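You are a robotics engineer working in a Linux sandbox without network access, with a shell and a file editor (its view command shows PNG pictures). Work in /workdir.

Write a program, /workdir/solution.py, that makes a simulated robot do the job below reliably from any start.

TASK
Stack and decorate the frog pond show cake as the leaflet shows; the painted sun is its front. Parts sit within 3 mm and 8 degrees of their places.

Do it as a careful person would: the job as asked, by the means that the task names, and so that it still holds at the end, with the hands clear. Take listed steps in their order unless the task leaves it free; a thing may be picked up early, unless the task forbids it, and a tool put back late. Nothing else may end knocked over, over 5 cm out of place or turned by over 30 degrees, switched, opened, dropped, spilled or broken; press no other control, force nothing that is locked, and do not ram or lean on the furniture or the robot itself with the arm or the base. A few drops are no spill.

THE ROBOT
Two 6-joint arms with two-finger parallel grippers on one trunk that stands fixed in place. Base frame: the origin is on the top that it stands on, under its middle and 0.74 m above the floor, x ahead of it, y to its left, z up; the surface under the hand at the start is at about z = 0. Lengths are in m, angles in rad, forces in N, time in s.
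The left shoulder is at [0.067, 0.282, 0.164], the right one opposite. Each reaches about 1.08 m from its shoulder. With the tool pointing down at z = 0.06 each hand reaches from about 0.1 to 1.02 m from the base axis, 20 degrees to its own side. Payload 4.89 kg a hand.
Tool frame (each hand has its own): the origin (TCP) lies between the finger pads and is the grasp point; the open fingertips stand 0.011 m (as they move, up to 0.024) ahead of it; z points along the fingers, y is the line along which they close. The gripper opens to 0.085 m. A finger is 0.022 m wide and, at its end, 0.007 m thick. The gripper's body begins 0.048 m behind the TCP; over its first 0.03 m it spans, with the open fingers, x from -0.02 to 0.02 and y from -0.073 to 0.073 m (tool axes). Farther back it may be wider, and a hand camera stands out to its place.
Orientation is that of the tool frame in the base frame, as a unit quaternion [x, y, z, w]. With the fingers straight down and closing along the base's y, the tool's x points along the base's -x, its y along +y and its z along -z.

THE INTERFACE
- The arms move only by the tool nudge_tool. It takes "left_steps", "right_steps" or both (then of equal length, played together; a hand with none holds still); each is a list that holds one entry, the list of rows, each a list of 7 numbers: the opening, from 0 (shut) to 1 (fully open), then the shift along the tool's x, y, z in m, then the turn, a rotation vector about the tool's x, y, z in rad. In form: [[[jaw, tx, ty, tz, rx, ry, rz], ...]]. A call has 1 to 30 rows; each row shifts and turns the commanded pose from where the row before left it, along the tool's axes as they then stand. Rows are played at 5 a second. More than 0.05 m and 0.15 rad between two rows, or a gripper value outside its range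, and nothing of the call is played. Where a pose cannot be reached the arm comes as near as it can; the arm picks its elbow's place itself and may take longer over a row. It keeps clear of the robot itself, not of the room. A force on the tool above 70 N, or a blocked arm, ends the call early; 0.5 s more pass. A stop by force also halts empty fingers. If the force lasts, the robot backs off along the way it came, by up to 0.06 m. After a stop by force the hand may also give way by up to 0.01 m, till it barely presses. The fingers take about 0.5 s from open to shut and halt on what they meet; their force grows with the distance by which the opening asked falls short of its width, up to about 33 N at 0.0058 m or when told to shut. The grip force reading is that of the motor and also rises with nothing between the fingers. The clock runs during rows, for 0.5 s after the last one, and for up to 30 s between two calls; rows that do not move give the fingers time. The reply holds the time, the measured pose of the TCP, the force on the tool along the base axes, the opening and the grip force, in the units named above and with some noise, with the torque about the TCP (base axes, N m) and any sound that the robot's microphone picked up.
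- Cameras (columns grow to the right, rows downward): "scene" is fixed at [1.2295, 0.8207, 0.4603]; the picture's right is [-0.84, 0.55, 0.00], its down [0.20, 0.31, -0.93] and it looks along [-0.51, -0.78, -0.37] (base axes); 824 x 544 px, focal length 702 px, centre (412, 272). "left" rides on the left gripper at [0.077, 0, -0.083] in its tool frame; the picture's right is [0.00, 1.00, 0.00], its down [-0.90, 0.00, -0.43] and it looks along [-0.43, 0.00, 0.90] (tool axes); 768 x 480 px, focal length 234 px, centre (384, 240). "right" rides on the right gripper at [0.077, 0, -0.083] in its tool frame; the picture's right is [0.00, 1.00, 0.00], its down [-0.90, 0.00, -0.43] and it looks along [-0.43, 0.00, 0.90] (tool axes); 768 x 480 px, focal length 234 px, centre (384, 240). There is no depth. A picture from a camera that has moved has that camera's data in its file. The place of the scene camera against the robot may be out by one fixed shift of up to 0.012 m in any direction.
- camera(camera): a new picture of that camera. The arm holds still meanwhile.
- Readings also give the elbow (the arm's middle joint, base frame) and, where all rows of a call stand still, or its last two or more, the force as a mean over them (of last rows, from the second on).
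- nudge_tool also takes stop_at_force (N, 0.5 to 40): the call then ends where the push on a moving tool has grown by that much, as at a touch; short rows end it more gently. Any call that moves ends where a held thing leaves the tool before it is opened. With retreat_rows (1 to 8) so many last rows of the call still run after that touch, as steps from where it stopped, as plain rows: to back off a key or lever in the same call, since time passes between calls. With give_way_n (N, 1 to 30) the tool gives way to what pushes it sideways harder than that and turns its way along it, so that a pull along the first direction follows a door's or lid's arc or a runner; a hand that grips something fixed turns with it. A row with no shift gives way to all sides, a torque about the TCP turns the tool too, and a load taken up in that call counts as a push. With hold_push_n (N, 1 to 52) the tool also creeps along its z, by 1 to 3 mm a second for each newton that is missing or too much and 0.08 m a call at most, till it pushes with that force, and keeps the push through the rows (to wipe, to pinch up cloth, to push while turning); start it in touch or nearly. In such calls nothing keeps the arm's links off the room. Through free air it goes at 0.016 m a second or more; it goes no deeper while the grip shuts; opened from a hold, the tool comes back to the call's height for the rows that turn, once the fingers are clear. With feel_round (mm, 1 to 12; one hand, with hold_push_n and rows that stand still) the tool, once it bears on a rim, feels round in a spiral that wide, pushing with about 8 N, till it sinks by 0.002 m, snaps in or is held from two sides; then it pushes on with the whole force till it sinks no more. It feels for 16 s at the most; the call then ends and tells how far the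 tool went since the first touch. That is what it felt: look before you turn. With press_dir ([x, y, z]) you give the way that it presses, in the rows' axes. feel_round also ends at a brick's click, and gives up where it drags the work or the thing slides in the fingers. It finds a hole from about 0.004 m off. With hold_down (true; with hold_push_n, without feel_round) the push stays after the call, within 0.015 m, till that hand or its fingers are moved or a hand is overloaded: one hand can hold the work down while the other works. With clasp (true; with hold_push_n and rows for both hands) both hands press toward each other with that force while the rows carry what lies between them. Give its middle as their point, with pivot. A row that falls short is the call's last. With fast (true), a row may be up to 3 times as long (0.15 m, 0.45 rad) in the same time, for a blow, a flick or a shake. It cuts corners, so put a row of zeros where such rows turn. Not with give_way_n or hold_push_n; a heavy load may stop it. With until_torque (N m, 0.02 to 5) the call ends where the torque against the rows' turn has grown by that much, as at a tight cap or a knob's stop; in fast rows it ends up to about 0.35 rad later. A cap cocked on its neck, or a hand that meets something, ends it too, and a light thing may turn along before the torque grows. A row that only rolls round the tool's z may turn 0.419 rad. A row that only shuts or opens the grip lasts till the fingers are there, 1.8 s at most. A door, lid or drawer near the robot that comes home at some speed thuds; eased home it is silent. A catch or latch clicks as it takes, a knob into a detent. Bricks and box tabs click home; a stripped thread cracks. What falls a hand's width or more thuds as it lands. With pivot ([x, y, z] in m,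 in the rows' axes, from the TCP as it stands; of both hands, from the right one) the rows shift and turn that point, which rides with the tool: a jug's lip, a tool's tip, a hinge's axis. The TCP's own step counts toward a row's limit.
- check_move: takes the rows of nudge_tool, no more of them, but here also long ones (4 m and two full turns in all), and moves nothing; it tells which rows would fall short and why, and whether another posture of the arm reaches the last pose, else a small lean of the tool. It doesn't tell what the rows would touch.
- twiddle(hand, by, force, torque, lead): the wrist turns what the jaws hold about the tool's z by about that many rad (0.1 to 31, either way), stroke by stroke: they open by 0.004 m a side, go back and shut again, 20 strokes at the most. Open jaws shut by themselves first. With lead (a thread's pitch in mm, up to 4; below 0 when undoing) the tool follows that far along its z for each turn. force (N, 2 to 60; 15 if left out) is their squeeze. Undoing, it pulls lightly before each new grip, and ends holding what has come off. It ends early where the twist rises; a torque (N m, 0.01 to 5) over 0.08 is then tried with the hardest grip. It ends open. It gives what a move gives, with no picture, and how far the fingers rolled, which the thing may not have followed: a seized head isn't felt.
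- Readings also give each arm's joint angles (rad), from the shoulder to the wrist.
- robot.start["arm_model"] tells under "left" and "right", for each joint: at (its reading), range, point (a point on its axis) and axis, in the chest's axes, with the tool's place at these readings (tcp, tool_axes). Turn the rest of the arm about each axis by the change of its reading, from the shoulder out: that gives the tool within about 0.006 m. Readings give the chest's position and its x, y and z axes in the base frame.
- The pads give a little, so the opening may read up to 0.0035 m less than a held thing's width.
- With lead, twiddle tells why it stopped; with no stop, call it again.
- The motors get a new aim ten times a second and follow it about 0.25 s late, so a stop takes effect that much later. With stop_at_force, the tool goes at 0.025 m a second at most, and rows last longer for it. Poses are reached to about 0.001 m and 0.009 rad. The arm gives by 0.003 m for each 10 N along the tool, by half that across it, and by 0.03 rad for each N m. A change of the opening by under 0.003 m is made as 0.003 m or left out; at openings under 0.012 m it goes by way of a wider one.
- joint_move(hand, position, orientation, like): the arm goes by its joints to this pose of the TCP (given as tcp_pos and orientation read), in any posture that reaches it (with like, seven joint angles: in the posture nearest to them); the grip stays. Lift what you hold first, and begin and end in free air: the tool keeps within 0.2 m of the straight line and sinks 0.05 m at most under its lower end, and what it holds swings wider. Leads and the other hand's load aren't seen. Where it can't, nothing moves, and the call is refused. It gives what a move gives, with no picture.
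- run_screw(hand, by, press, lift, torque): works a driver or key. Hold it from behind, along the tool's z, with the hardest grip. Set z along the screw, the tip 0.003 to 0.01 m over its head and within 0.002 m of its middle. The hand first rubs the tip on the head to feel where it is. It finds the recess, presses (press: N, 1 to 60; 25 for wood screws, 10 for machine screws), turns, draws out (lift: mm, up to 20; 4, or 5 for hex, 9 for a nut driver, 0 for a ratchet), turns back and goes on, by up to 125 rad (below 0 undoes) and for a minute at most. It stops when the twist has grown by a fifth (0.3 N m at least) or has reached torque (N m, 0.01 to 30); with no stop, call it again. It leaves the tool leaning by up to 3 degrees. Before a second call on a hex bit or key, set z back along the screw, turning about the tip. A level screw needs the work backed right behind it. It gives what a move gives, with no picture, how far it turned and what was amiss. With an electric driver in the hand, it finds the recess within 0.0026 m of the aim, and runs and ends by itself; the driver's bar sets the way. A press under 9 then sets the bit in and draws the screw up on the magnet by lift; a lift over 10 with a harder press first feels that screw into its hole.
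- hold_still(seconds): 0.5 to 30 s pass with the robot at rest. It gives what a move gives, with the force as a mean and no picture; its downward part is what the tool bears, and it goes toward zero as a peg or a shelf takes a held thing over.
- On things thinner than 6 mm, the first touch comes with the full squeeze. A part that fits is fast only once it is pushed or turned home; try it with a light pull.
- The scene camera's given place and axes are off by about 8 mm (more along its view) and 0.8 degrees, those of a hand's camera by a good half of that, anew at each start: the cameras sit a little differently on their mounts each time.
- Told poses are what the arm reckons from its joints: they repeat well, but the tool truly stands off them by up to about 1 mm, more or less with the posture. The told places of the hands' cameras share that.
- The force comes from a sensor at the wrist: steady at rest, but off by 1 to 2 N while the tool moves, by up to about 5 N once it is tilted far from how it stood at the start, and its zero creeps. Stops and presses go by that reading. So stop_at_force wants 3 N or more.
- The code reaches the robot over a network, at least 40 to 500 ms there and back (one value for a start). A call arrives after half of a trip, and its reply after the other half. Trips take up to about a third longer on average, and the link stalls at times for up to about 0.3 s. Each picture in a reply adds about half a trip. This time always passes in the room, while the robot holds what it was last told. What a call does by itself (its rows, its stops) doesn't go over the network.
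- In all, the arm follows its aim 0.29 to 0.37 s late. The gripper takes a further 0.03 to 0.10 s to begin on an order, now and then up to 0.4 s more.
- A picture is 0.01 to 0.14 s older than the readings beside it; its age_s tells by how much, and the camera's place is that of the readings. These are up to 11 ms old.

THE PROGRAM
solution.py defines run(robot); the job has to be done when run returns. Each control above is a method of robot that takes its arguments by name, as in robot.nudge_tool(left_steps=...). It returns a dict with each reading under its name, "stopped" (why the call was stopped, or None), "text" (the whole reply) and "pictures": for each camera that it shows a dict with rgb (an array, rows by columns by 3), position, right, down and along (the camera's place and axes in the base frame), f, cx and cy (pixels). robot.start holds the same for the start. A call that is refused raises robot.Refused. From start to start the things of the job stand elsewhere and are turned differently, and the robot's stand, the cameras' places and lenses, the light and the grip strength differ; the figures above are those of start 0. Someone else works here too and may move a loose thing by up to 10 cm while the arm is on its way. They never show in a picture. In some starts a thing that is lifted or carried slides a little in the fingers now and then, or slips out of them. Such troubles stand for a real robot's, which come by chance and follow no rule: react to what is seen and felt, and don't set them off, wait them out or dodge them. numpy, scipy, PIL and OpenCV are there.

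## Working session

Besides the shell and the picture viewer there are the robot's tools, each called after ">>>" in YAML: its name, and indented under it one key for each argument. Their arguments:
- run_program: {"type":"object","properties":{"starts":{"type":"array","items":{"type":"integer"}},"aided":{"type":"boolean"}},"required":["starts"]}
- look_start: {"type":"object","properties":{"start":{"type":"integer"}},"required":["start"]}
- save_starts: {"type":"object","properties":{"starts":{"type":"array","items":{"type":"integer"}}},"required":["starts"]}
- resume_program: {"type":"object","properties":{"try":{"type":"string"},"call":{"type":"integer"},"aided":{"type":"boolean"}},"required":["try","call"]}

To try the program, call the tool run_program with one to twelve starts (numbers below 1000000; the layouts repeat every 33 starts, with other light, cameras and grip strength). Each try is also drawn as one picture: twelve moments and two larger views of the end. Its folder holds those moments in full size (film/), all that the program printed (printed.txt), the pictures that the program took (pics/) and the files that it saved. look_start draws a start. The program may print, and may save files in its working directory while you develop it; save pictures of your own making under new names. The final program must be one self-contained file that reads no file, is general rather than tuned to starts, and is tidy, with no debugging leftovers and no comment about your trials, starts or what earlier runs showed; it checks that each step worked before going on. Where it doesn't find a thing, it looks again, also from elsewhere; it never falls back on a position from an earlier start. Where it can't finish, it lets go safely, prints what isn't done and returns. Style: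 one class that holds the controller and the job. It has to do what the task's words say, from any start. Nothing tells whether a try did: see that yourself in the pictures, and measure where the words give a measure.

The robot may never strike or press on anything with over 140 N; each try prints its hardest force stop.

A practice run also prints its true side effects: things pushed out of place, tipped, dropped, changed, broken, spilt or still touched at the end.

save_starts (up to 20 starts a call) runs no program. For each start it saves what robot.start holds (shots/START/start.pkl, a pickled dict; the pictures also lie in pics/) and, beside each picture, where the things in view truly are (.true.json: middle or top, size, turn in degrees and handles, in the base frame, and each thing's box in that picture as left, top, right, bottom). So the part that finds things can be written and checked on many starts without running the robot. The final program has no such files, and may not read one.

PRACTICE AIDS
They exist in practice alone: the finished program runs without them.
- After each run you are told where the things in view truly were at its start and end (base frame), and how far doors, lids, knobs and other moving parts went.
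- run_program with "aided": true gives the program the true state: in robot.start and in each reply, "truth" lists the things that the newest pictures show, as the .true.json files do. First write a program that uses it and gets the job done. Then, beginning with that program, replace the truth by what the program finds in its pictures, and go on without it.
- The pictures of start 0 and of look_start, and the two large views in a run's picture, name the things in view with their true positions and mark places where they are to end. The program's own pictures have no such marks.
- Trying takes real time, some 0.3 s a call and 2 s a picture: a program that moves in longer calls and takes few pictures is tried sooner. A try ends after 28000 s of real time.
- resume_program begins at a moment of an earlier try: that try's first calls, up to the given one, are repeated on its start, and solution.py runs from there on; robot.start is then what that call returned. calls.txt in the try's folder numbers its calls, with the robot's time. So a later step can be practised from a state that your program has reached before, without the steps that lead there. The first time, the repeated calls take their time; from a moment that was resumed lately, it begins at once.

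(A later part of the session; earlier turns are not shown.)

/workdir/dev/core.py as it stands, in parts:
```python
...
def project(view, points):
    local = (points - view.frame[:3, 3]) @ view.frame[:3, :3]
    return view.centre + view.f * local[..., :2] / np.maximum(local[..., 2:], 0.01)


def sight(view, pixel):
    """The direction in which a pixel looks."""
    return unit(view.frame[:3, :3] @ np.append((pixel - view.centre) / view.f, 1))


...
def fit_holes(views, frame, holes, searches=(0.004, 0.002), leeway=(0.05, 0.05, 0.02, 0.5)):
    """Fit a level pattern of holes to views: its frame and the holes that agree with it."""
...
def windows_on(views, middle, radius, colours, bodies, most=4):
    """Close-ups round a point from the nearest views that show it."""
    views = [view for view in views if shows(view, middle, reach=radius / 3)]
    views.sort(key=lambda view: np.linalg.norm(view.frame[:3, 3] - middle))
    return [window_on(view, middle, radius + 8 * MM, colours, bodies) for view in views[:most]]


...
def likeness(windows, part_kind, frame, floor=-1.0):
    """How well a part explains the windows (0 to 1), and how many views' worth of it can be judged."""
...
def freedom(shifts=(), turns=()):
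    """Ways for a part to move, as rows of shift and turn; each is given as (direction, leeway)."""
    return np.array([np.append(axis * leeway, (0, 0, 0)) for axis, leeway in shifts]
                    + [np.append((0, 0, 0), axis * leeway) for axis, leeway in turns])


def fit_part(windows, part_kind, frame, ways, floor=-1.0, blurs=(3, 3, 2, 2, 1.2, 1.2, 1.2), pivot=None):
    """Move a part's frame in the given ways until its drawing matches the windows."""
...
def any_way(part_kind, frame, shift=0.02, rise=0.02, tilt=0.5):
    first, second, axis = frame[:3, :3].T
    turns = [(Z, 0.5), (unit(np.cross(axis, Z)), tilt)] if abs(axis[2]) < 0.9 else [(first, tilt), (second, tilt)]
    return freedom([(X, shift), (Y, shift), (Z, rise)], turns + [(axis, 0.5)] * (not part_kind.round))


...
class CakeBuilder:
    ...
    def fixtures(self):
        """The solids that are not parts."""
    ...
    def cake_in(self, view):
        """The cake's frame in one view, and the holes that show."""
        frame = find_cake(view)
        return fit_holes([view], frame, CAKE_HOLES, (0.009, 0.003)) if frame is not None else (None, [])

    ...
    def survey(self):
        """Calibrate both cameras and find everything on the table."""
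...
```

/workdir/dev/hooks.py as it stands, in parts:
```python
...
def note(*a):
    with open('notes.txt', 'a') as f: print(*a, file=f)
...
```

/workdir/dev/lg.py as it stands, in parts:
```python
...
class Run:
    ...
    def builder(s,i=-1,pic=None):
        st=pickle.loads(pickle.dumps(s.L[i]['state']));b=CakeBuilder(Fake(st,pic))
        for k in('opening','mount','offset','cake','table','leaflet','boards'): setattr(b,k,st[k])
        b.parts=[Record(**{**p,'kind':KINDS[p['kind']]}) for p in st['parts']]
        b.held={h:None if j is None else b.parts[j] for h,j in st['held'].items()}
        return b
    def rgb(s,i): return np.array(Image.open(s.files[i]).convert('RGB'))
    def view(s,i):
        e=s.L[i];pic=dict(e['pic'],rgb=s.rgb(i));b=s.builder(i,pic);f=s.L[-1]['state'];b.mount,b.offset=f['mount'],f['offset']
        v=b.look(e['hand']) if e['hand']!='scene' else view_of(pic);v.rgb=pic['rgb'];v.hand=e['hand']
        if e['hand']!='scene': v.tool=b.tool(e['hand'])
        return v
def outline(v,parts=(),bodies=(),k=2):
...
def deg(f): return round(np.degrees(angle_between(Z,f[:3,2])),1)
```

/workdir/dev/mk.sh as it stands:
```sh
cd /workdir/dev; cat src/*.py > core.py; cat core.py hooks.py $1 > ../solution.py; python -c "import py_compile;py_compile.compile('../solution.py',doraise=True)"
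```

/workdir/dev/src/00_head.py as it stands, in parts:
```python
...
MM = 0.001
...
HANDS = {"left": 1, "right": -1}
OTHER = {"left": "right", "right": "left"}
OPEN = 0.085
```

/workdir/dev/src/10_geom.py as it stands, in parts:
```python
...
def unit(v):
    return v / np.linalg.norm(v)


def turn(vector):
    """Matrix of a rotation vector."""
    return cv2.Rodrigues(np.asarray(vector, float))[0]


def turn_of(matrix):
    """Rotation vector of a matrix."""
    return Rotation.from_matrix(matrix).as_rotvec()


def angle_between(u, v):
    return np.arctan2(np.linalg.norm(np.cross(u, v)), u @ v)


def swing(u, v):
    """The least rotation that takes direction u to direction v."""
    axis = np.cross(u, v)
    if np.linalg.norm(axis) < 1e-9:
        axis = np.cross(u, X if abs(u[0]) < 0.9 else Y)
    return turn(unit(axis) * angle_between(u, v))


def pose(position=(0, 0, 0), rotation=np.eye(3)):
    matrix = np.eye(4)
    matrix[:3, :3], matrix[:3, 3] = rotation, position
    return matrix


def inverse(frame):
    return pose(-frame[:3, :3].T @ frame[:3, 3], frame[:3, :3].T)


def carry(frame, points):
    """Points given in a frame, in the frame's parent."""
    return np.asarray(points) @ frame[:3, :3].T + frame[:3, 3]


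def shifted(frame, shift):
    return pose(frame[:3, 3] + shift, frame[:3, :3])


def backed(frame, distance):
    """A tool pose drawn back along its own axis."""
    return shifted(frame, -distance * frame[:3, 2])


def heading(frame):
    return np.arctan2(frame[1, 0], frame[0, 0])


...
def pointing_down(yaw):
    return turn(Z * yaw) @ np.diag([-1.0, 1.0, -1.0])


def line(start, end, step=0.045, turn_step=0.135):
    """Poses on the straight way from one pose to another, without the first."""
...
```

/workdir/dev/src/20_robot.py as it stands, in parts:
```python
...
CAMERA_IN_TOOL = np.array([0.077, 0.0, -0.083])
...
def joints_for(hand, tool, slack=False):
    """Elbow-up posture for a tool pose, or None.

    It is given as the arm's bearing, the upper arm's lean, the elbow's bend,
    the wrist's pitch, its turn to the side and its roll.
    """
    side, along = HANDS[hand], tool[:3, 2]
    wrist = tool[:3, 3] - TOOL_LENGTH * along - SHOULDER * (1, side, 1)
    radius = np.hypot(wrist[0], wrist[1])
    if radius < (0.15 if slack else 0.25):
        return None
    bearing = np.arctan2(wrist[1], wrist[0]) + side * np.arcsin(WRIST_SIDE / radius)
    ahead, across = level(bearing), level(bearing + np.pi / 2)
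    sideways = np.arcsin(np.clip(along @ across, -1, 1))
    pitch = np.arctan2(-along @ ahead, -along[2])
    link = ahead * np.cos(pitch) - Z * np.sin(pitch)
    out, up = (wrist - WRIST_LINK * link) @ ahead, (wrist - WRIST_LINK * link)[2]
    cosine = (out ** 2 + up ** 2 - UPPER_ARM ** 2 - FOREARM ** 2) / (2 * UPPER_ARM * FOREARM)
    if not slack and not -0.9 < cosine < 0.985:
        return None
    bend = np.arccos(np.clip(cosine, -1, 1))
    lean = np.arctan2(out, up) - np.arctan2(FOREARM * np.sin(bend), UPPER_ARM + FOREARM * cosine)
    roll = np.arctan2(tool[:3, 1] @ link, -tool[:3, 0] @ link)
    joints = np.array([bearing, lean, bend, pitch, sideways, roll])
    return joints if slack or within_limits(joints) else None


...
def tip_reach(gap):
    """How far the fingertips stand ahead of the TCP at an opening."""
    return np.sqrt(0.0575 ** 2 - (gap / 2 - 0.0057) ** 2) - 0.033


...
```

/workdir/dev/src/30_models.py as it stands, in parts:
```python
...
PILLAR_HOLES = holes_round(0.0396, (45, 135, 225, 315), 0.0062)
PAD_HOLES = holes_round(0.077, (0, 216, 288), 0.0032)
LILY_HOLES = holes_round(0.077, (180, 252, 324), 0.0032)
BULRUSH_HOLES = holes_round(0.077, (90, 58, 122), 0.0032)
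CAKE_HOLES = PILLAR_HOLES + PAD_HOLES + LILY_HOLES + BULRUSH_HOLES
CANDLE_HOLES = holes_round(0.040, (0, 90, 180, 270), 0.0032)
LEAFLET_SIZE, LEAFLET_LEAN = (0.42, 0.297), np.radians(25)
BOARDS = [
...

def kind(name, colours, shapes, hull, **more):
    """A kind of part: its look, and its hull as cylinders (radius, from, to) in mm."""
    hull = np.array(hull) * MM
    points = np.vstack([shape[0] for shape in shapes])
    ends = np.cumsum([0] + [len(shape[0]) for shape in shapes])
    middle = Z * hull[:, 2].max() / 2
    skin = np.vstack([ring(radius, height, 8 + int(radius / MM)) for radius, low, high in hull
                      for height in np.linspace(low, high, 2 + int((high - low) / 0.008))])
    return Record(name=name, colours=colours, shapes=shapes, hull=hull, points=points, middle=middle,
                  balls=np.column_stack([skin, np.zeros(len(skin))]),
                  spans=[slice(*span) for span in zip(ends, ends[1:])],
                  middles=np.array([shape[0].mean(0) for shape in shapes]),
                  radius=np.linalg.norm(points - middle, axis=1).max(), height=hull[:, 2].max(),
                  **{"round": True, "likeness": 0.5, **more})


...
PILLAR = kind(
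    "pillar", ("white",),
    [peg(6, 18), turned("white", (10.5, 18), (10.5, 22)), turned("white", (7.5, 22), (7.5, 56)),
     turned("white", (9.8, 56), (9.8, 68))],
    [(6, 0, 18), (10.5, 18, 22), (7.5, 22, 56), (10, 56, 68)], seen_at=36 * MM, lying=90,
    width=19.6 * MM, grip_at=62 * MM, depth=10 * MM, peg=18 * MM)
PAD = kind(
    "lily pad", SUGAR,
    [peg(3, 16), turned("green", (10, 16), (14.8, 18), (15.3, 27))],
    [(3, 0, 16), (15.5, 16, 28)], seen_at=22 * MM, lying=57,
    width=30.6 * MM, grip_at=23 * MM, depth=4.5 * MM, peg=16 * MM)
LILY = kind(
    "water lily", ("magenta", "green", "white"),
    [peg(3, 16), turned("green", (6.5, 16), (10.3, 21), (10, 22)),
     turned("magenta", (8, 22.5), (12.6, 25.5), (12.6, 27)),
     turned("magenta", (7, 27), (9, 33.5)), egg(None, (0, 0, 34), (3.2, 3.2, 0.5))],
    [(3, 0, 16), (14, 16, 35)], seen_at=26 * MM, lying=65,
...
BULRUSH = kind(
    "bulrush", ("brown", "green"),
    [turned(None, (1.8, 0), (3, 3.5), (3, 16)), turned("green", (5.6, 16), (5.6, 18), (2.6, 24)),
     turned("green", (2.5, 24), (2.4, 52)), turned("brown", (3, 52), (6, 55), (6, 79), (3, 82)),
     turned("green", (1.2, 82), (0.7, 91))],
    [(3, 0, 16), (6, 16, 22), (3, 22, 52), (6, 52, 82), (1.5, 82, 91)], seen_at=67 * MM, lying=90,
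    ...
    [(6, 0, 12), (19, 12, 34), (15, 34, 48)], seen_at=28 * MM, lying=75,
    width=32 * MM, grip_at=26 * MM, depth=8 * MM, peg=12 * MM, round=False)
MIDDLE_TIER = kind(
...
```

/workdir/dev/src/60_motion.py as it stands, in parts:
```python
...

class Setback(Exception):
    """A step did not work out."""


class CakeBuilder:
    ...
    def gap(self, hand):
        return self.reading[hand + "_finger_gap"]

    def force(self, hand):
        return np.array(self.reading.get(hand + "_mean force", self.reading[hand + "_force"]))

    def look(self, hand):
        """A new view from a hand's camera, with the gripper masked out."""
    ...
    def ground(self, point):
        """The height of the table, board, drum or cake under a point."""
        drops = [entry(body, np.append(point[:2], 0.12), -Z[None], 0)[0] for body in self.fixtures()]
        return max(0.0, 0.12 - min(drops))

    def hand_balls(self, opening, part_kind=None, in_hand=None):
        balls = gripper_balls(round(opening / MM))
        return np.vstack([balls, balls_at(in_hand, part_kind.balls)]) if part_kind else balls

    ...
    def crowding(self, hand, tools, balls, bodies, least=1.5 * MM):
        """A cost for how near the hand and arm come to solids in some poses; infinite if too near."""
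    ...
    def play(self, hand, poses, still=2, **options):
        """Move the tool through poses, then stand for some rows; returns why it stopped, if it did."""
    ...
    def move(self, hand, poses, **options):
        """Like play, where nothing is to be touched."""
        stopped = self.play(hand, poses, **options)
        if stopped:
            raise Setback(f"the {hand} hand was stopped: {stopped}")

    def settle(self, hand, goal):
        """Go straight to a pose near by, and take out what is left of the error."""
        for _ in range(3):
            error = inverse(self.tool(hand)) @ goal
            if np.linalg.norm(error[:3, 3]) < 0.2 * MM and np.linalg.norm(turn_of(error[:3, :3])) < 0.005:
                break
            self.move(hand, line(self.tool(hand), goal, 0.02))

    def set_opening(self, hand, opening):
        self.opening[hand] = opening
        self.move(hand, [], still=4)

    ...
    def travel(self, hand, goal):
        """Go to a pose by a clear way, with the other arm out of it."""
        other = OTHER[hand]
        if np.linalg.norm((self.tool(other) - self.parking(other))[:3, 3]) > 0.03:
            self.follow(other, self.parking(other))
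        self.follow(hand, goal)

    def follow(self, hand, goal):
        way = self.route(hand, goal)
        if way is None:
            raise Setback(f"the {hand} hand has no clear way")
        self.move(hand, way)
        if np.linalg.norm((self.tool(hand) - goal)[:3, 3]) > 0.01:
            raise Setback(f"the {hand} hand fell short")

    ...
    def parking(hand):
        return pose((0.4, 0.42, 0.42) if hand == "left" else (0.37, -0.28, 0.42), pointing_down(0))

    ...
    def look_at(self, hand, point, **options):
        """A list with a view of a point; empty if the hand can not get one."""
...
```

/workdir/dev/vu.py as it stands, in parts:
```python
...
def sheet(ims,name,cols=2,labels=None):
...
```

View /workdir/v/a.png

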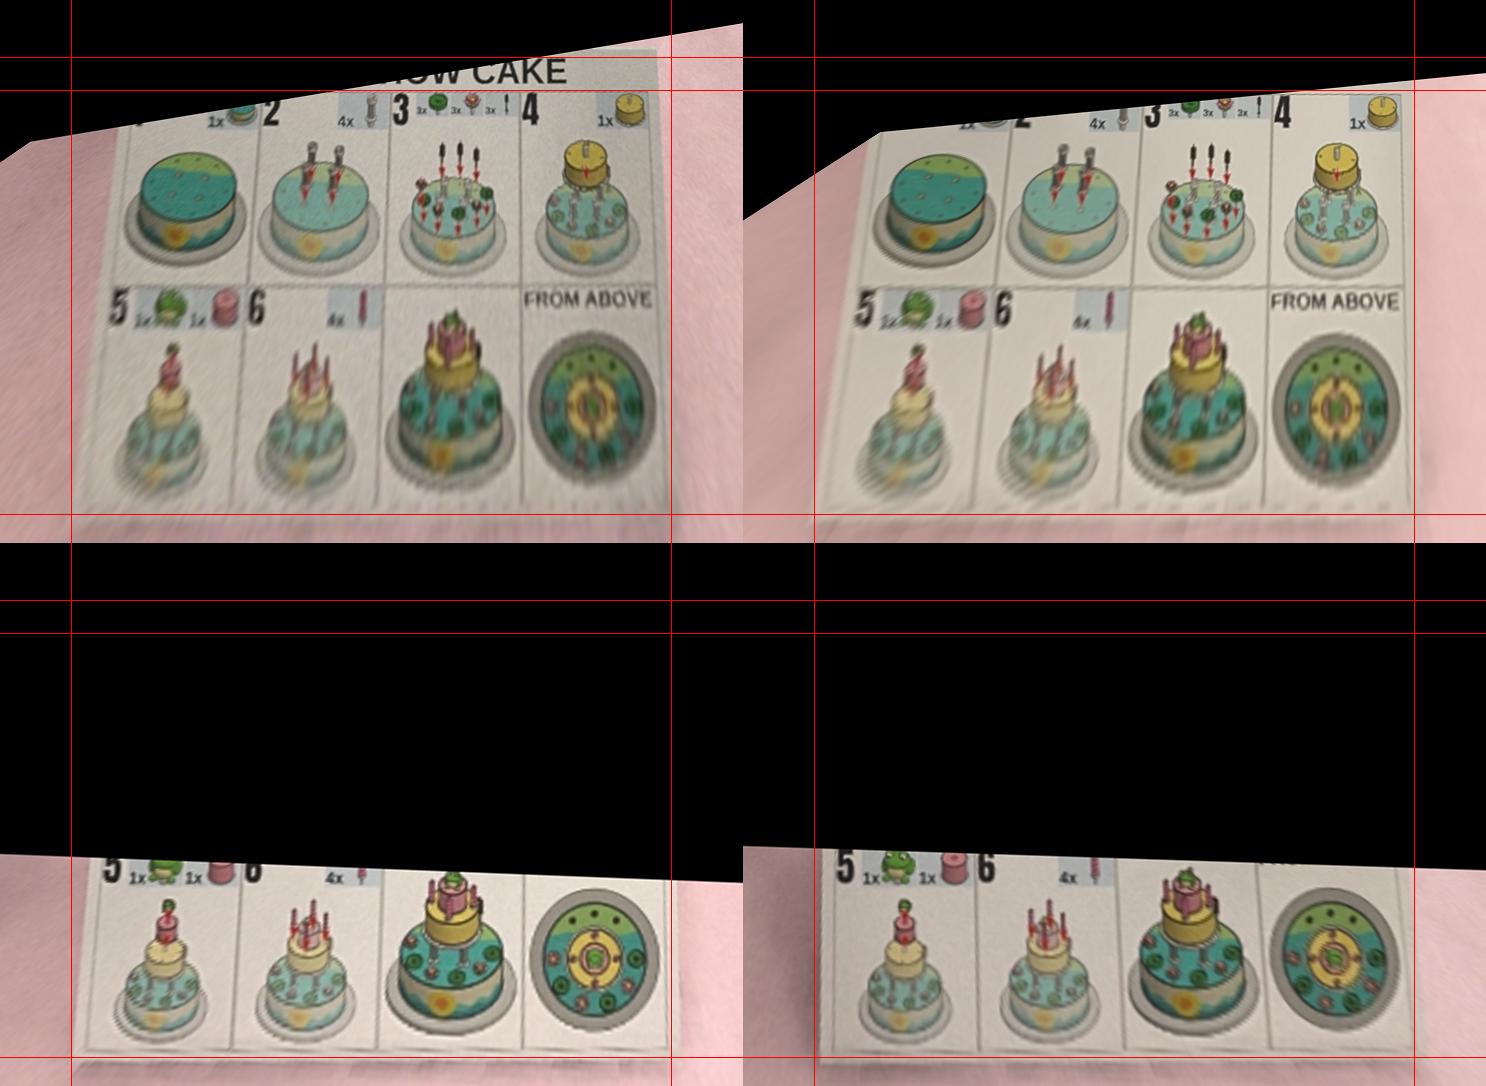

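```bash
cd /workdir/dev; sed -i 's/LEAFLET_SIZE, LEAFLET_LEAN = (0.42, 0.297), np.radians(25)/LEAFLET_SIZE, LEAFLET_LEAN = (0.42, 0.31), np.radians(29)/' src/30_models.py
sed -i 's/-0.9 < cosine < 0.985/-0.9 < cosine < 0.95/' src/20_robot.py
cat >> src/30_models.py <<'E'
def grip_on(part_kind, lean, slide):
    """A part's frame in the tool's, when it is gripped leaning and slid along the pads."""
    point = (slide, 0, tip_reach(part_kind.width) - part_kind.depth)
    return pose(point, turn(Y * lean) @ pointing_down(0)) @ pose(-Z * part_kind.grip_at)


def spun(frame, angle):
    return frame @ pose(rotation=turn(Z * angle))


SPINS = np.radians(np.arange(0, 360, 15))
GRIPS = sorted(((1.2 * lean ** 2 + 30 * abs(slide), lean, slide)
                for lean in np.radians(np.arange(-135, 136, 15)) for slide in (0, -0.006, 0.006)))


E
cat > src/80_job.py <<'E'
    # ------------------------------------------------------------ planning a grip

    def pick_cost(self, hand, part, tool, bodies):
        width = part.kind.width
        opened_hand, lifted = self.hand_balls(width + PICK_GAP), shifted(tool, Z * LIFT)
        cost = self.crowding(hand, [tool, backed(tool, 0.02), backed(tool, HOVER)], opened_hand, bodies)
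        if cost < np.inf:
            cost += 0.3 * self.crowding(hand, [tool, lifted], self.hand_balls(width), bodies)
        return cost + 0.05 * np.linalg.norm(turn_of(self.tool(hand)[:3, :3].T @ tool[:3, :3]))

    def place_cost(self, hand, part_kind, tool, bodies):
        over = shifted(tool, Z * (part_kind.peg + HOVER))
        return self.crowding(hand, [tool, backed(tool, HOVER), over], self.hand_balls(part_kind.width + RELEASE_GAP), bodies)

    def plan(self, hand, part, goals):
        """The cheapest grip that takes a part to one of some frames; its cost is infinite if there is none."""
        bodies, best = self.bodies(part), Record(cost=np.inf, hand=hand)
        for effort, lean, slide in GRIPS:
            if effort >= best.cost:
                break
            places = {}
            for spin in part.kind.spins:
                in_hand = spun(grip_on(part.kind, lean, slide), spin)
                tool = part.frame @ inverse(in_hand)
                cost = effort + (self.pick_cost(hand, part, tool, bodies) if tool[2, 2] < -0.3 else np.inf)
                for goal in goals if cost < best.cost else ():
                    place = goal @ inverse(in_hand)
                    key = (place.round(3) + 0.0).tobytes()
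                    if key not in places:
                        places[key] = self.place_cost(hand, part.kind, place, bodies)
                    if cost + places[key] < best.cost:
                        best = Record(cost=cost + places[key], hand=hand, tool=tool, in_hand=in_hand, goal=goal)
        return best

    # ------------------------------------------------------------ picking

    def refit(self, part, views):
        """Fit a known part to new views; False if they do not show it there."""
        part_kind, middle = part.kind, carry(part.frame, part.kind.middle)
        windows = windows_on(views, middle, part_kind.radius, part_kind.colours, self.bodies(part))
        if not windows:
            return False
        floor = self.ground(middle)
        frame = fit_part(windows, part_kind, part.frame, any_way(part_kind, part.frame, rise=0.003, tilt=0.1), floor)
        if angle_between(frame[:3, 2], Z) < 0.1 and abs(frame[2, 3] - floor) < 0.004:
            upright = pose(middle * 0 + carry(frame, part_kind.middle) * (1, 1, 0) + Z * floor, turn(Z * heading(frame)))
            ways = freedom([(X, 0.02), (Y, 0.02), (Z, 0.0003)], [(Z, 0.5)] * (not part_kind.round))
            frame = fit_part(windows, part_kind, upright, ways, floor, (2, 1.2, 1.2, 1.2))
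        part.score, judged = likeness(windows, part_kind, frame, floor)
        if part.score < part_kind.likeness or judged < 0.4:
            return False
        part.frame = frame
        if part_kind.round:
            axis = frame[:3, 2]
            part.frame = pose(frame[:3, 3], swing(Z, axis) @ turn(Z * np.arctan2(axis[1], axis[0]) * (abs(axis[2]) < 0.95)))
        return True

    def pick(self, hand, part, goals):
        """Look closely at a part, take it and lift it."""
        views = self.look_at(hand, carry(part.frame, part.kind.middle), yaws=(0.9, -0.9, 0), distance=0.17)
        for _ in range(4):
            if views and not self.refit(part, views):
                raise Setback(f"the {part.kind.name} is not where it was")
            plan = self.plan(hand, part, goals)
            if plan.cost == np.inf:
                raise Setback(f"there is no grip on the {part.kind.name}")
            hover = backed(plan.tool, HOVER)
            if len(views) > 1 and len(line(self.tool(hand), hover, 0.008, 0.3)) == 1:
                break
            self.travel(hand, hover)
            if self.opening[hand] != OPEN:
                self.set_opening(hand, OPEN)
            views = views[-1:] + [self.look(hand)]
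        self.opening[hand] = part.kind.width + PICK_GAP
        self.move(hand, [hover], still=3)
        self.move(hand, line(hover, plan.tool, 0.012))
        self.settle(hand, plan.tool)
        self.set_opening(hand, 0.0)
        self.held[hand], part.in_hand = part, plan.in_hand
        self.move(hand, line(self.tool(hand), shifted(self.tool(hand), Z * LIFT), 0.012), still=0)
        return plan

    def check_grip(self, hand, view):
        """Fit the held part's place in the hand to a view; False if it does not show there."""
        part, tool = self.held[hand], self.tool(hand)
        frame, (x, y, z) = tool @ part.in_hand, tool[:3, :3].T
        windows = windows_on([view], carry(frame, part.kind.middle), part.kind.radius, part.kind.colours, self.bodies())
        ways = freedom([(x, 0.001), (y, 0.001), (z, 0.0005)], [(y, 0.02), (x, 0.01)])
        frame = fit_part(windows, part.kind, frame, ways, pivot=carry(frame, Z * part.kind.grip_at))
        part.score = likeness(windows, part.kind, frame)[0]
        return inverse(tool) @ frame
E
python - <<'E'
s=open('/workdir/dev/src/30_models.py').read()
s=s.replace('"likeness": 0.5,','"likeness": 0.45, "spins": SPINS,').replace('SPINS = np.radians(np.arange(0, 360, 15))\n','').replace('def kind(name','SPINS = np.radians(np.arange(0, 360, 15))\n\n\ndef kind(name').replace('round=False)','round=False, spins=(0, np.pi))')
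open('/workdir/dev/src/30_models.py','w').write(s)
s=open('/workdir/dev/src/60_motion.py').read()
s=s.replace('class Setback','HOVER, LIFT, PICK_GAP, RELEASE_GAP = 0.04, 0.04, 0.012, 0.007\n\n\nclass Setback')
open('/workdir/dev/src/60_motion.py','w').write(s)
E
cat > m2.py <<'E'
def show_off(b, hand):
    o = OTHER[hand]; part = b.held[hand]; sd = HANDS[hand]
    T = pose((0.62, 0.08 * sd, 0.45), turn(-X * 0.7 * sd) @ pointing_down(0)); b.travel(hand, T)
    m = carry(b.tool(hand) @ part.in_hand, part.kind.middle)
    R = turn(X * 1.0 * sd) @ pointing_down(-sd * np.pi / 2 + np.pi * 0)
    for R in (turn(X * 0.9 * sd) @ pointing_down(sd * np.pi / 2),):
        tool = pose(m - R @ (CAMERA_IN_TOOL + 0.19 * unit(np.array([-0.2, 0, 1]))), R)
        try:
            b.follow(o, tool); b.look(o); b.follow(o, b.parking(o))
        except Setback as e: note('show', e)

def main(b):
    b.survey()
    L = b.leaflet
    for p in ((-0.15, 0.25, 0.44), (-0.1, 0.0, 0.44)):
        b.travel('left', pose(np.maximum(carry(L, p), (0.38, -1, 0)), pointing_down(0))); b.look('left')
    b.travel('left', pose(carry(L, (0.02, 0.33, 0.42)), pointing_down(-1.6))); b.look('left')
    for kind, hand, hole, off in ((PILLAR, 'right', PILLAR_HOLES[0], 0), (PAD, 'left', PAD_HOLES[0], 0), (LILY, 'left', LILY_HOLES[0], 0.001), (BULRUSH, 'left', BULRUSH_HOLES[0], 0), (PAD, 'left', PAD_HOLES[1], 0.002)):
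        part = min((p for p in b.parts if p.kind is kind and not p.placed and p.frame[1, 3] * HANDS[hand] > 0), key=lambda p: p.frame[0, 3])
        seat = lambda: b.cake.frame @ pose((*hole[:2], -kind.peg))
        plan = b.pick(hand, part, [spun(seat(), s) for s in SPINS])
        note(kind.name, 'at', part.frame[:3, 3], 'score', round(part.score, 2), 'cost', round(plan.cost, 2), 'gap', b.gap(hand), b.reading[hand + '_gripper_force'], 'F', b.force(hand))
        b.travel(hand, shifted(plan.goal, Z * (kind.peg + 0.035)) @ inverse(part.in_hand))
        v = b.look(hand); ih = b.check_grip(hand, v)
        note('  in hand d', (ih - part.in_hand)[:3, 3] * 1e3, np.degrees(turn_of(ih[:3, :3] @ part.in_hand[:3, :3].T)), 'score', round(part.score, 2))
        part.in_hand = ih
        f, found = fit_holes([v], b.cake.frame, CAKE_HOLES, leeway=(0.003, 0.003, 0.0003, 0.005))
        note('  cake d', (f - b.cake.frame)[:3, 3] * 1e3, len(found))
        goal = shifted(f @ inverse(b.cake.frame) @ plan.goal @ inverse(ih), X * off)
        b.settle(hand, shifted(goal, Z * (kind.peg + 0.002))); b.play(hand, [], still=3); z = b.force(hand)
        for d in (0, 1, 2, 3, 4, 6, 9, 12, 14, 15, 16, 17, 18, 19, 20):
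            if d > kind.peg + 2: break
            prev = globals().get('prev', -2) if d else -2; globals()['prev'] = d
            st = b.play(hand, [shifted(b.tool(hand), -Z * (d - prev) * MM)], still=3)
            F = b.force(hand) - z
            note('   d', d, 'real', ((goal - b.tool(hand))[:3, 3] * 1e3 + Z * kind.peg * 1e3).round(1), 'F', F.round(1), st)
            if F[2] > 12: break
        b.look(hand)
        b.set_opening(hand, b.gap(hand) + 0.008); b.held[hand] = None; part.frame = seat(); part.placed = True
        b.move(hand, line(b.tool(hand), backed(b.tool(hand), HOVER), 0.015)); b.look(hand)
E
sh mk.sh m2.py
```

```text
(no output)
```

>>> run_program:
  starts: [0]

```text
start 0: the program ran to its end; ended at 171 s after 57 calls; force stops 0; side effects: none; picture: runs/007_start0/film.png
truly, at the start (base frame, m): show cake base middle [0.717, 0.062, 0.041], turned -105.0 degrees; middle cake tier middle [0.647, -0.322, 0.047], turned 6.0 degrees; small cake tier middle [0.834, -0.338, 0.023], turned -179.0 degrees; cake candle middle [0.845, -0.21, 0.043], turned 85.0 degrees; cake candle middle [0.85, -0.157, 0.043], turned 85.0 degrees; cake candle middle [0.791, -0.206, 0.043], turned 85.0 degrees; cake candle middle [0.796, -0.152, 0.043], turned 85.0 degrees; cake pillar middle [0.814, -0.272, 0.034], turned -75.0 degrees; cake pillar middle [0.602, -0.121, 0.034], turned 117.0 degrees; cake pillar middle [0.906, -0.189, 0.034], turned -131.0 degrees; cake pillar middle [0.923, -0.112, 0.034], turned 109.0 degrees; sugar lily pad middle [0.928, 0.272, 0.014], turned -171.0 degrees; sugar lily pad middle [0.645, 0.477, 0.014], turned 46.0 degrees; sugar lily pad middle [0.935, 0.181, 0.014], turned 83.0 degrees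; sugar water lily middle [0.925, -0.051, 0.018], turned -105.0 degrees; sugar water lily middle [0.55, 0.349, 0.018], turned -58.0 degrees
truly, at the end (base frame, m): show cake base middle [0.717, 0.062, 0.041], turned -105.0 degrees; middle cake tier middle [0.647, -0.322, 0.047], turned 6.0 degrees; small cake tier middle [0.834, -0.338, 0.023], turned -179.0 degrees; cake candle middle [0.845, -0.21, 0.043], turned 85.0 degrees; cake candle middle [0.85, -0.157, 0.043], turned 85.0 degrees; cake candle middle [0.791, -0.206, 0.043], turned 85.0 degrees; cake candle middle [0.796, -0.152, 0.043], turned 85.0 degrees; cake pillar middle [0.814, -0.272, 0.034], turned -75.0 degrees; cake pillar middle [0.602, -0.121, 0.034], turned 117.0 degrees; cake pillar middle [0.906, -0.189, 0.034], turned -131.0 degrees; cake pillar middle [0.923, -0.112, 0.034], turned 109.0 degrees; sugar lily pad middle [0.928, 0.272, 0.014], turned -171.0 degrees; sugar lily pad middle [0.645, 0.477, 0.014], turned 46.0 degrees; sugar lily pad middle [0.935, 0.181, 0.014], turned 83.0 degrees; sugar water lily middle [0.925, -0.051, 0.018], turned -105.0 degrees; sugar water lily middle [0.55, 0.349, 0.018], turned -58.0 degrees
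ne 1330, in run
    main(b)
    ~~~~^^^
  File "solution.py", line 1356, in main
    plan = b.pick(hand, part, [spun(seat(), s) for s in SPINS])
  File "solution.py", line 1270, in pick
    raise Setback(f"the {part.kind.name} is not where it was")
<run_path>.Setback: the pillar is not where it was
```

```bash
cd /workdir; cat runs/007_start0/notes.txt
```

```text
Traceback (most recent call last):
  File "solution.py", line 1330, in run
    main(b)
    ~~~~^^^
  File "solution.py", line 1356, in main
    plan = b.pick(hand, part, [spun(seat(), s) for s in SPINS])
  File "solution.py", line 1270, in pick
    raise Setback(f"the {part.kind.name} is not where it was")
<run_path>.Setback: the pillar is not where it was

cpu 48 sim 170.0 calls 57 pics 27
```

```bash
cd /workdir/dev; python - <<'E'
from lg import *
r=Run('007_start0');b=r.builder();n=len(r.files)
for p in b.parts: print(p.kind.name,carry(p.frame,p.kind.middle).round(4),deg(p.frame),round(p.score,2))
print([(i,e['n'],e['hand']) for i,e in enumerate(r.L)])
sheet([outline(r.view(i),b.parts,b.fixtures()[2:3],k=1) for i in range(n-4,n)],'a',2)
E
```

```text
middle tier [ 0.6441 -0.3262  0.0362] 15.1 0.59
small tier [ 0.8279 -0.3517  0.0151] 23.2 0.54
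water lily [ 0.9268 -0.052   0.0168] 4.3 0.64
water lily [0.9199 0.3515 0.0174] 4.3 0.57
candle [ 0.8084 -0.1497  0.0425] 1.1 0.8
pillar [0.4833 0.1838 0.1285] 32.8 0.59
pillar [ 0.9424 -0.3208  0.0321] 25.3 0.45
pillar [ 0.5103 -0.1032  0.0373] 9.2 0.45
pillar [ 0.9311 -0.1226  0.0263] 174.7 0.54
lily pad [0.7937 0.1088 0.0857] 70.1 0.75
lily pad [ 0.7478 -0.007   0.0874] 38.2 0.49
lily pad [0.9348 0.1752 0.0149] 22.9 0.55
frog [0.9295 0.2745 0.0233] 5.0 0.59
bulrush [0.6636 0.3779 0.0522] 2.4 0.55
water lily [0.5477 0.3495 0.0198] 8.2 0.59
candle [ 0.819  -0.3837  0.0266] 172.7 0.78
candle [ 0.8331 -0.2458  0.029 ] 173.1 0.52
candle [ 0.8014 -0.1779  0.0049] 81.5 0.62
bulrush [0.6617 0.3156 0.0525] 0.6 0.49
bulrush [0.6606 0.2547 0.0538] 0.8 0.52
[(0, 3, 'scene'), (1, 6, 'left'), (2, 8, 'left'), (3, 10, 'left'), (4, 12, 'left'), (5, 14, 'left'), (6, 16, 'left'), (7, 18, 'left'), (8, 20, 'left'), (9, 23, 'right'), (10, 25, 'right'), (11, 27, 'right'), (12, 29, 'right'), (13, 31, 'right'), (14, 33, 'right'), (15, 35, 'right'), (16, 37, 'right'), (17, 40, 'left'), (18, 42, 'left'), (19, 44, 'left'), (20, 46, 'left'), (21, 48, 'left'), (22, 50, 'left'), (23, 52, 'left'), (24, 54, 'left'), (25, 57, 'right'), (26, 57, None)]
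```

View /workdir/v/a.png

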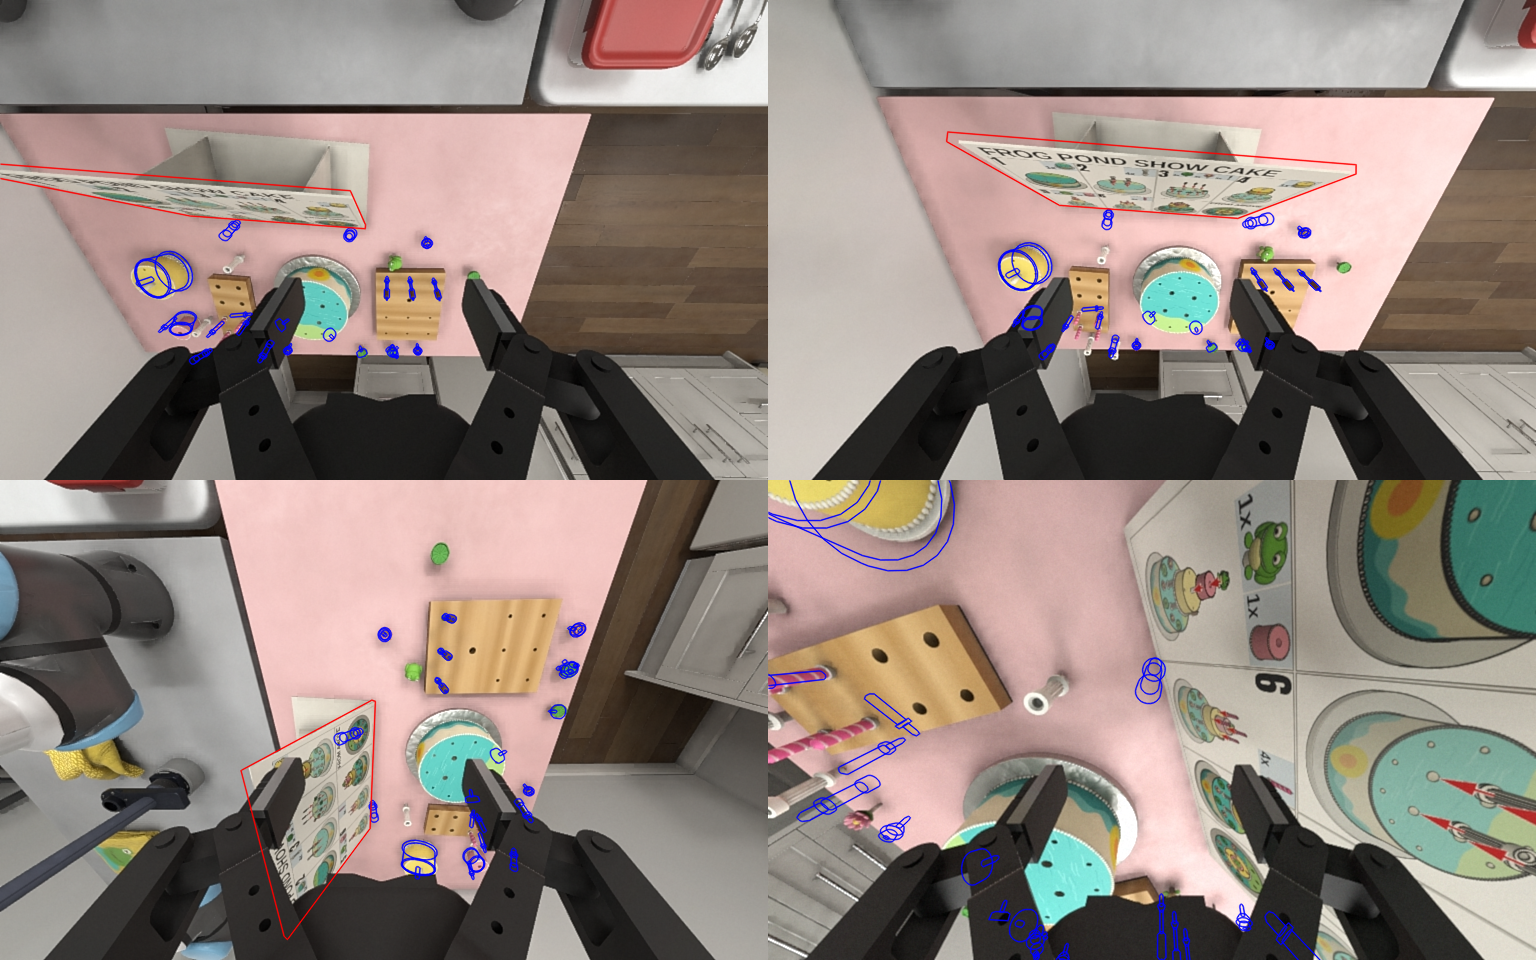

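```bash
cd /workdir/dev; python - <<'E'
from lg import *
r=Run('007_start0');b=r.builder();n=len(r.files)
for h in HANDS: print(h,b.mount[h][:3,3],np.degrees(turn_of(b.mount[h][:3,:3])),b.offset[h])
print(np.load('calL0.npy'),b.cake.frame[:3,3],[x.frame[:3,3] for x in b.boards])
for i in list(range(1,6))+list(range(9,14)):
    v=r.view(i);f,found=b.cake_in(v);print(i,v.tool[:3,3],v.tool[:3,2],round(np.degrees(heading(v.tool))),None if f is None else (f[:3,3],np.degrees(heading(f)).round(1)),len(found),r.L[i]['pic']['age_s'])
E
```

```text
left [ 0.0007  0.001  -0.0064] [-0.0886 -0.2396 -0.3511] [0.     0.     0.0012]
right [ 0.0084  0.0017 -0.002 ] [ 0.4903 -3.1982  4.3265] [-0.0011  0.0004 -0.0018]
[ 0.0007  0.0011 -0.0066 -0.0021 -0.0046 -0.0067 -0.    ] [0.7162 0.0621 0.0822] [array([0.7546, 0.3154, 0.0249]), array([ 0.7581, -0.1662,  0.028 ])]
1 [0.5558 0.1504 0.4117] [ 0.  0. -1.] 180 (array([0.7162, 0.0621, 0.0822]), np.float64(-105.4)) 10 0.044
2 [0.7225 0.0536 0.1615] [ 0.2935 -0.0035 -0.956 ] 162 (array([0.7163, 0.0621, 0.082 ]), np.float64(-105.4)) 13 0.037
3 [0.7333 0.0757 0.1602] [ 0.0035  0.1988 -0.98  ] -117 (array([0.7163, 0.062 , 0.082 ]), np.float64(-105.4)) 13 0.019
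4 [0.7477 0.0535 0.1558] [-0.0043 -0.0014 -1.    ] 163 (array([0.7163, 0.0618, 0.0821]), np.float64(-105.4)) 13 0.051
5 [0.7132 0.0472 0.1603] [ 0.0038 -0.1934 -0.9811] 83 (array([0.7163, 0.062 , 0.0819]), np.float64(-105.4)) 13 0.042
9 [ 0.5441 -0.149   0.4077] [ 0.002  0.002 -1.   ] 180 (array([0.725, 0.036, 0.082]), np.float64(-140.4)) 0 0.027
10 [0.7169 0.0762 0.1654] [ 0.2883 -0.0012 -0.9575] -153 (array([0.7161, 0.0619, 0.0824]), np.float64(-110.9)) 13 0.043
11 [0.7073 0.0772 0.1662] [ 0.0031  0.1994 -0.9799] -74 (array([0.7162, 0.0622, 0.0821]), np.float64(-110.8)) 13 0.043
12 [0.7442 0.0767 0.1615] [ 0.  0. -1.] -155 (array([0.7162, 0.0621, 0.0823]), np.float64(-110.6)) 13 0.035
13 [0.7344 0.052  0.1654] [-0.0037 -0.1974 -0.9803] 126 (array([0.7163, 0.0621, 0.0821]), np.float64(-110.8)) 13 0.038
```

```bash
cd /workdir/dev; python - <<'E'
from lg import *
r=Run('007_start0');b=r.builder();n=len(r.files)
ims=[]
for i,(u,v) in((22,(349,191)),(23,(193,141)),(23,(583,171)),(24,(243,291)),(24,(287,457)),(22,(365,227)),(23,(292,205)),(23,(472,217))):
    im=cv2.resize(r.rgb(i)[v-14:v+14,u-14:u+14],None,fx=10,fy=10,interpolation=cv2.INTER_CUBIC);im=np.clip((im.astype(float)-100)*2,0,255).astype(np.uint8)
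    im[::50]=(0,0,255);im[:,::50]=(0,0,255);ims.append(im)
sheet(ims,'a',4)
E
```

```text
(no output)
```

View /workdir/v/a.png

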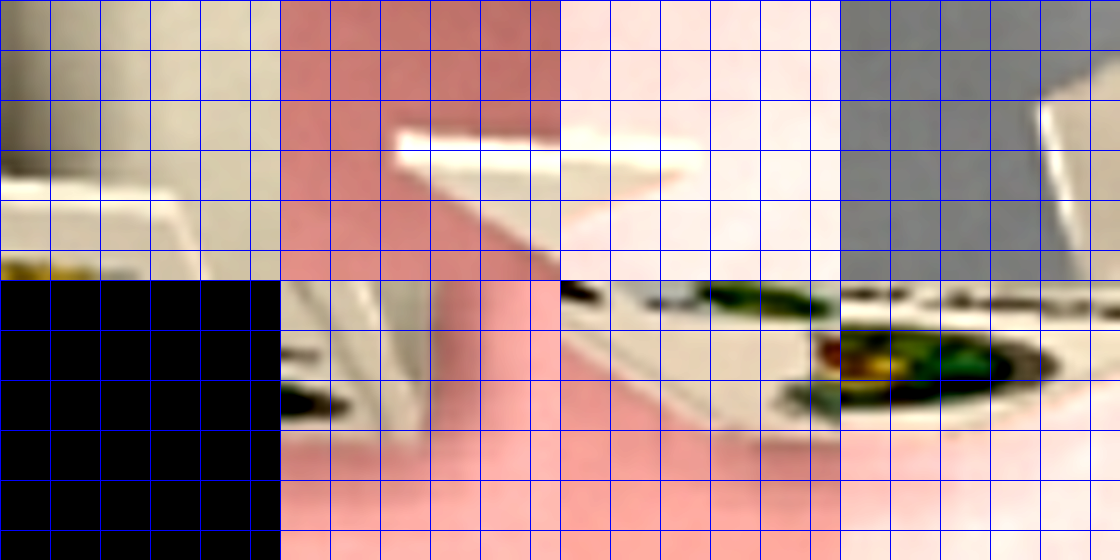

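```bash
cd /workdir/dev; cat >> lg.py <<'E'
def tri(obs):
    A=np.zeros((3,3));b=np.zeros(3)
    for v,px in obs:
        d=sight(v,np.array(px,float));M=np.eye(3)-np.outer(d,d);A+=M;b+=M@v.frame[:3,3]
    return np.linalg.solve(A,b)
E
python - <<'E'
from lg import *
r=Run('007_start0');b=r.builder();V={i:r.view(i) for i in(22,23,24)};I=inverse(b.leaflet)
p=tri([(V[22],(351.5,198)),(V[23],(582.5,173.5)),(V[24],(250,286.5))]);print('front',carry(I,p),[project(v,p) for v in V.values()])
q=tri([(V[22],(352,195.7)),(V[23],(582.5,170)),(V[24],(248.5,286.8))]);print('back',carry(I,q))
d=sight(V[23],np.array((190.3,143)));o=V[23].frame[:3,3];print(carry(I,o+d*(p[2]-o[2])/d[2]))
for i,px in((22,(364.5,229)),(23,(293,206))):
    d=sight(V[i],np.array(px));o=V[i].frame[:3,3];print('foot',carry(I,o+d*(0.002-o[2])/d[2]))
for i,px in((22,(369,146)),(22,(165,128)),(23,(285,114)),(23,(491,129))):
    d=sight(V[i],np.array(px));o=V[i].frame[:3,3];print('base',carry(I,o+d*(0.002-o[2])/d[2]))
for i,px in((22,(330,148)),(22,(211,138))):
    d=sight(V[i],np.array(px));o=V[i].frame[:3,3];print('rib',carry(I,o+d*(0.002-o[2])/d[2]))
E
```

```text
front [-0.1491  0.214   0.2639] [array([352.1766, 198.0638]), array([582.1197, 173.3345]), array([249.9913, 286.969 ])]
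back [-0.1519  0.2136  0.263 ]
[-0.1485 -0.2075  0.2639]
foot [0.0024 0.2116 0.002 ]
foot [ 0.003  -0.2066  0.002 ]
base [-0.1872  0.2138  0.002 ]
base [-0.1904 -0.2055  0.002 ]
base [-0.1873 -0.2048  0.002 ]
base [-0.1911  0.2096  0.002 ]
rib [-0.1772  0.132   0.002 ]
rib [-0.1782 -0.1153  0.002 ]
```

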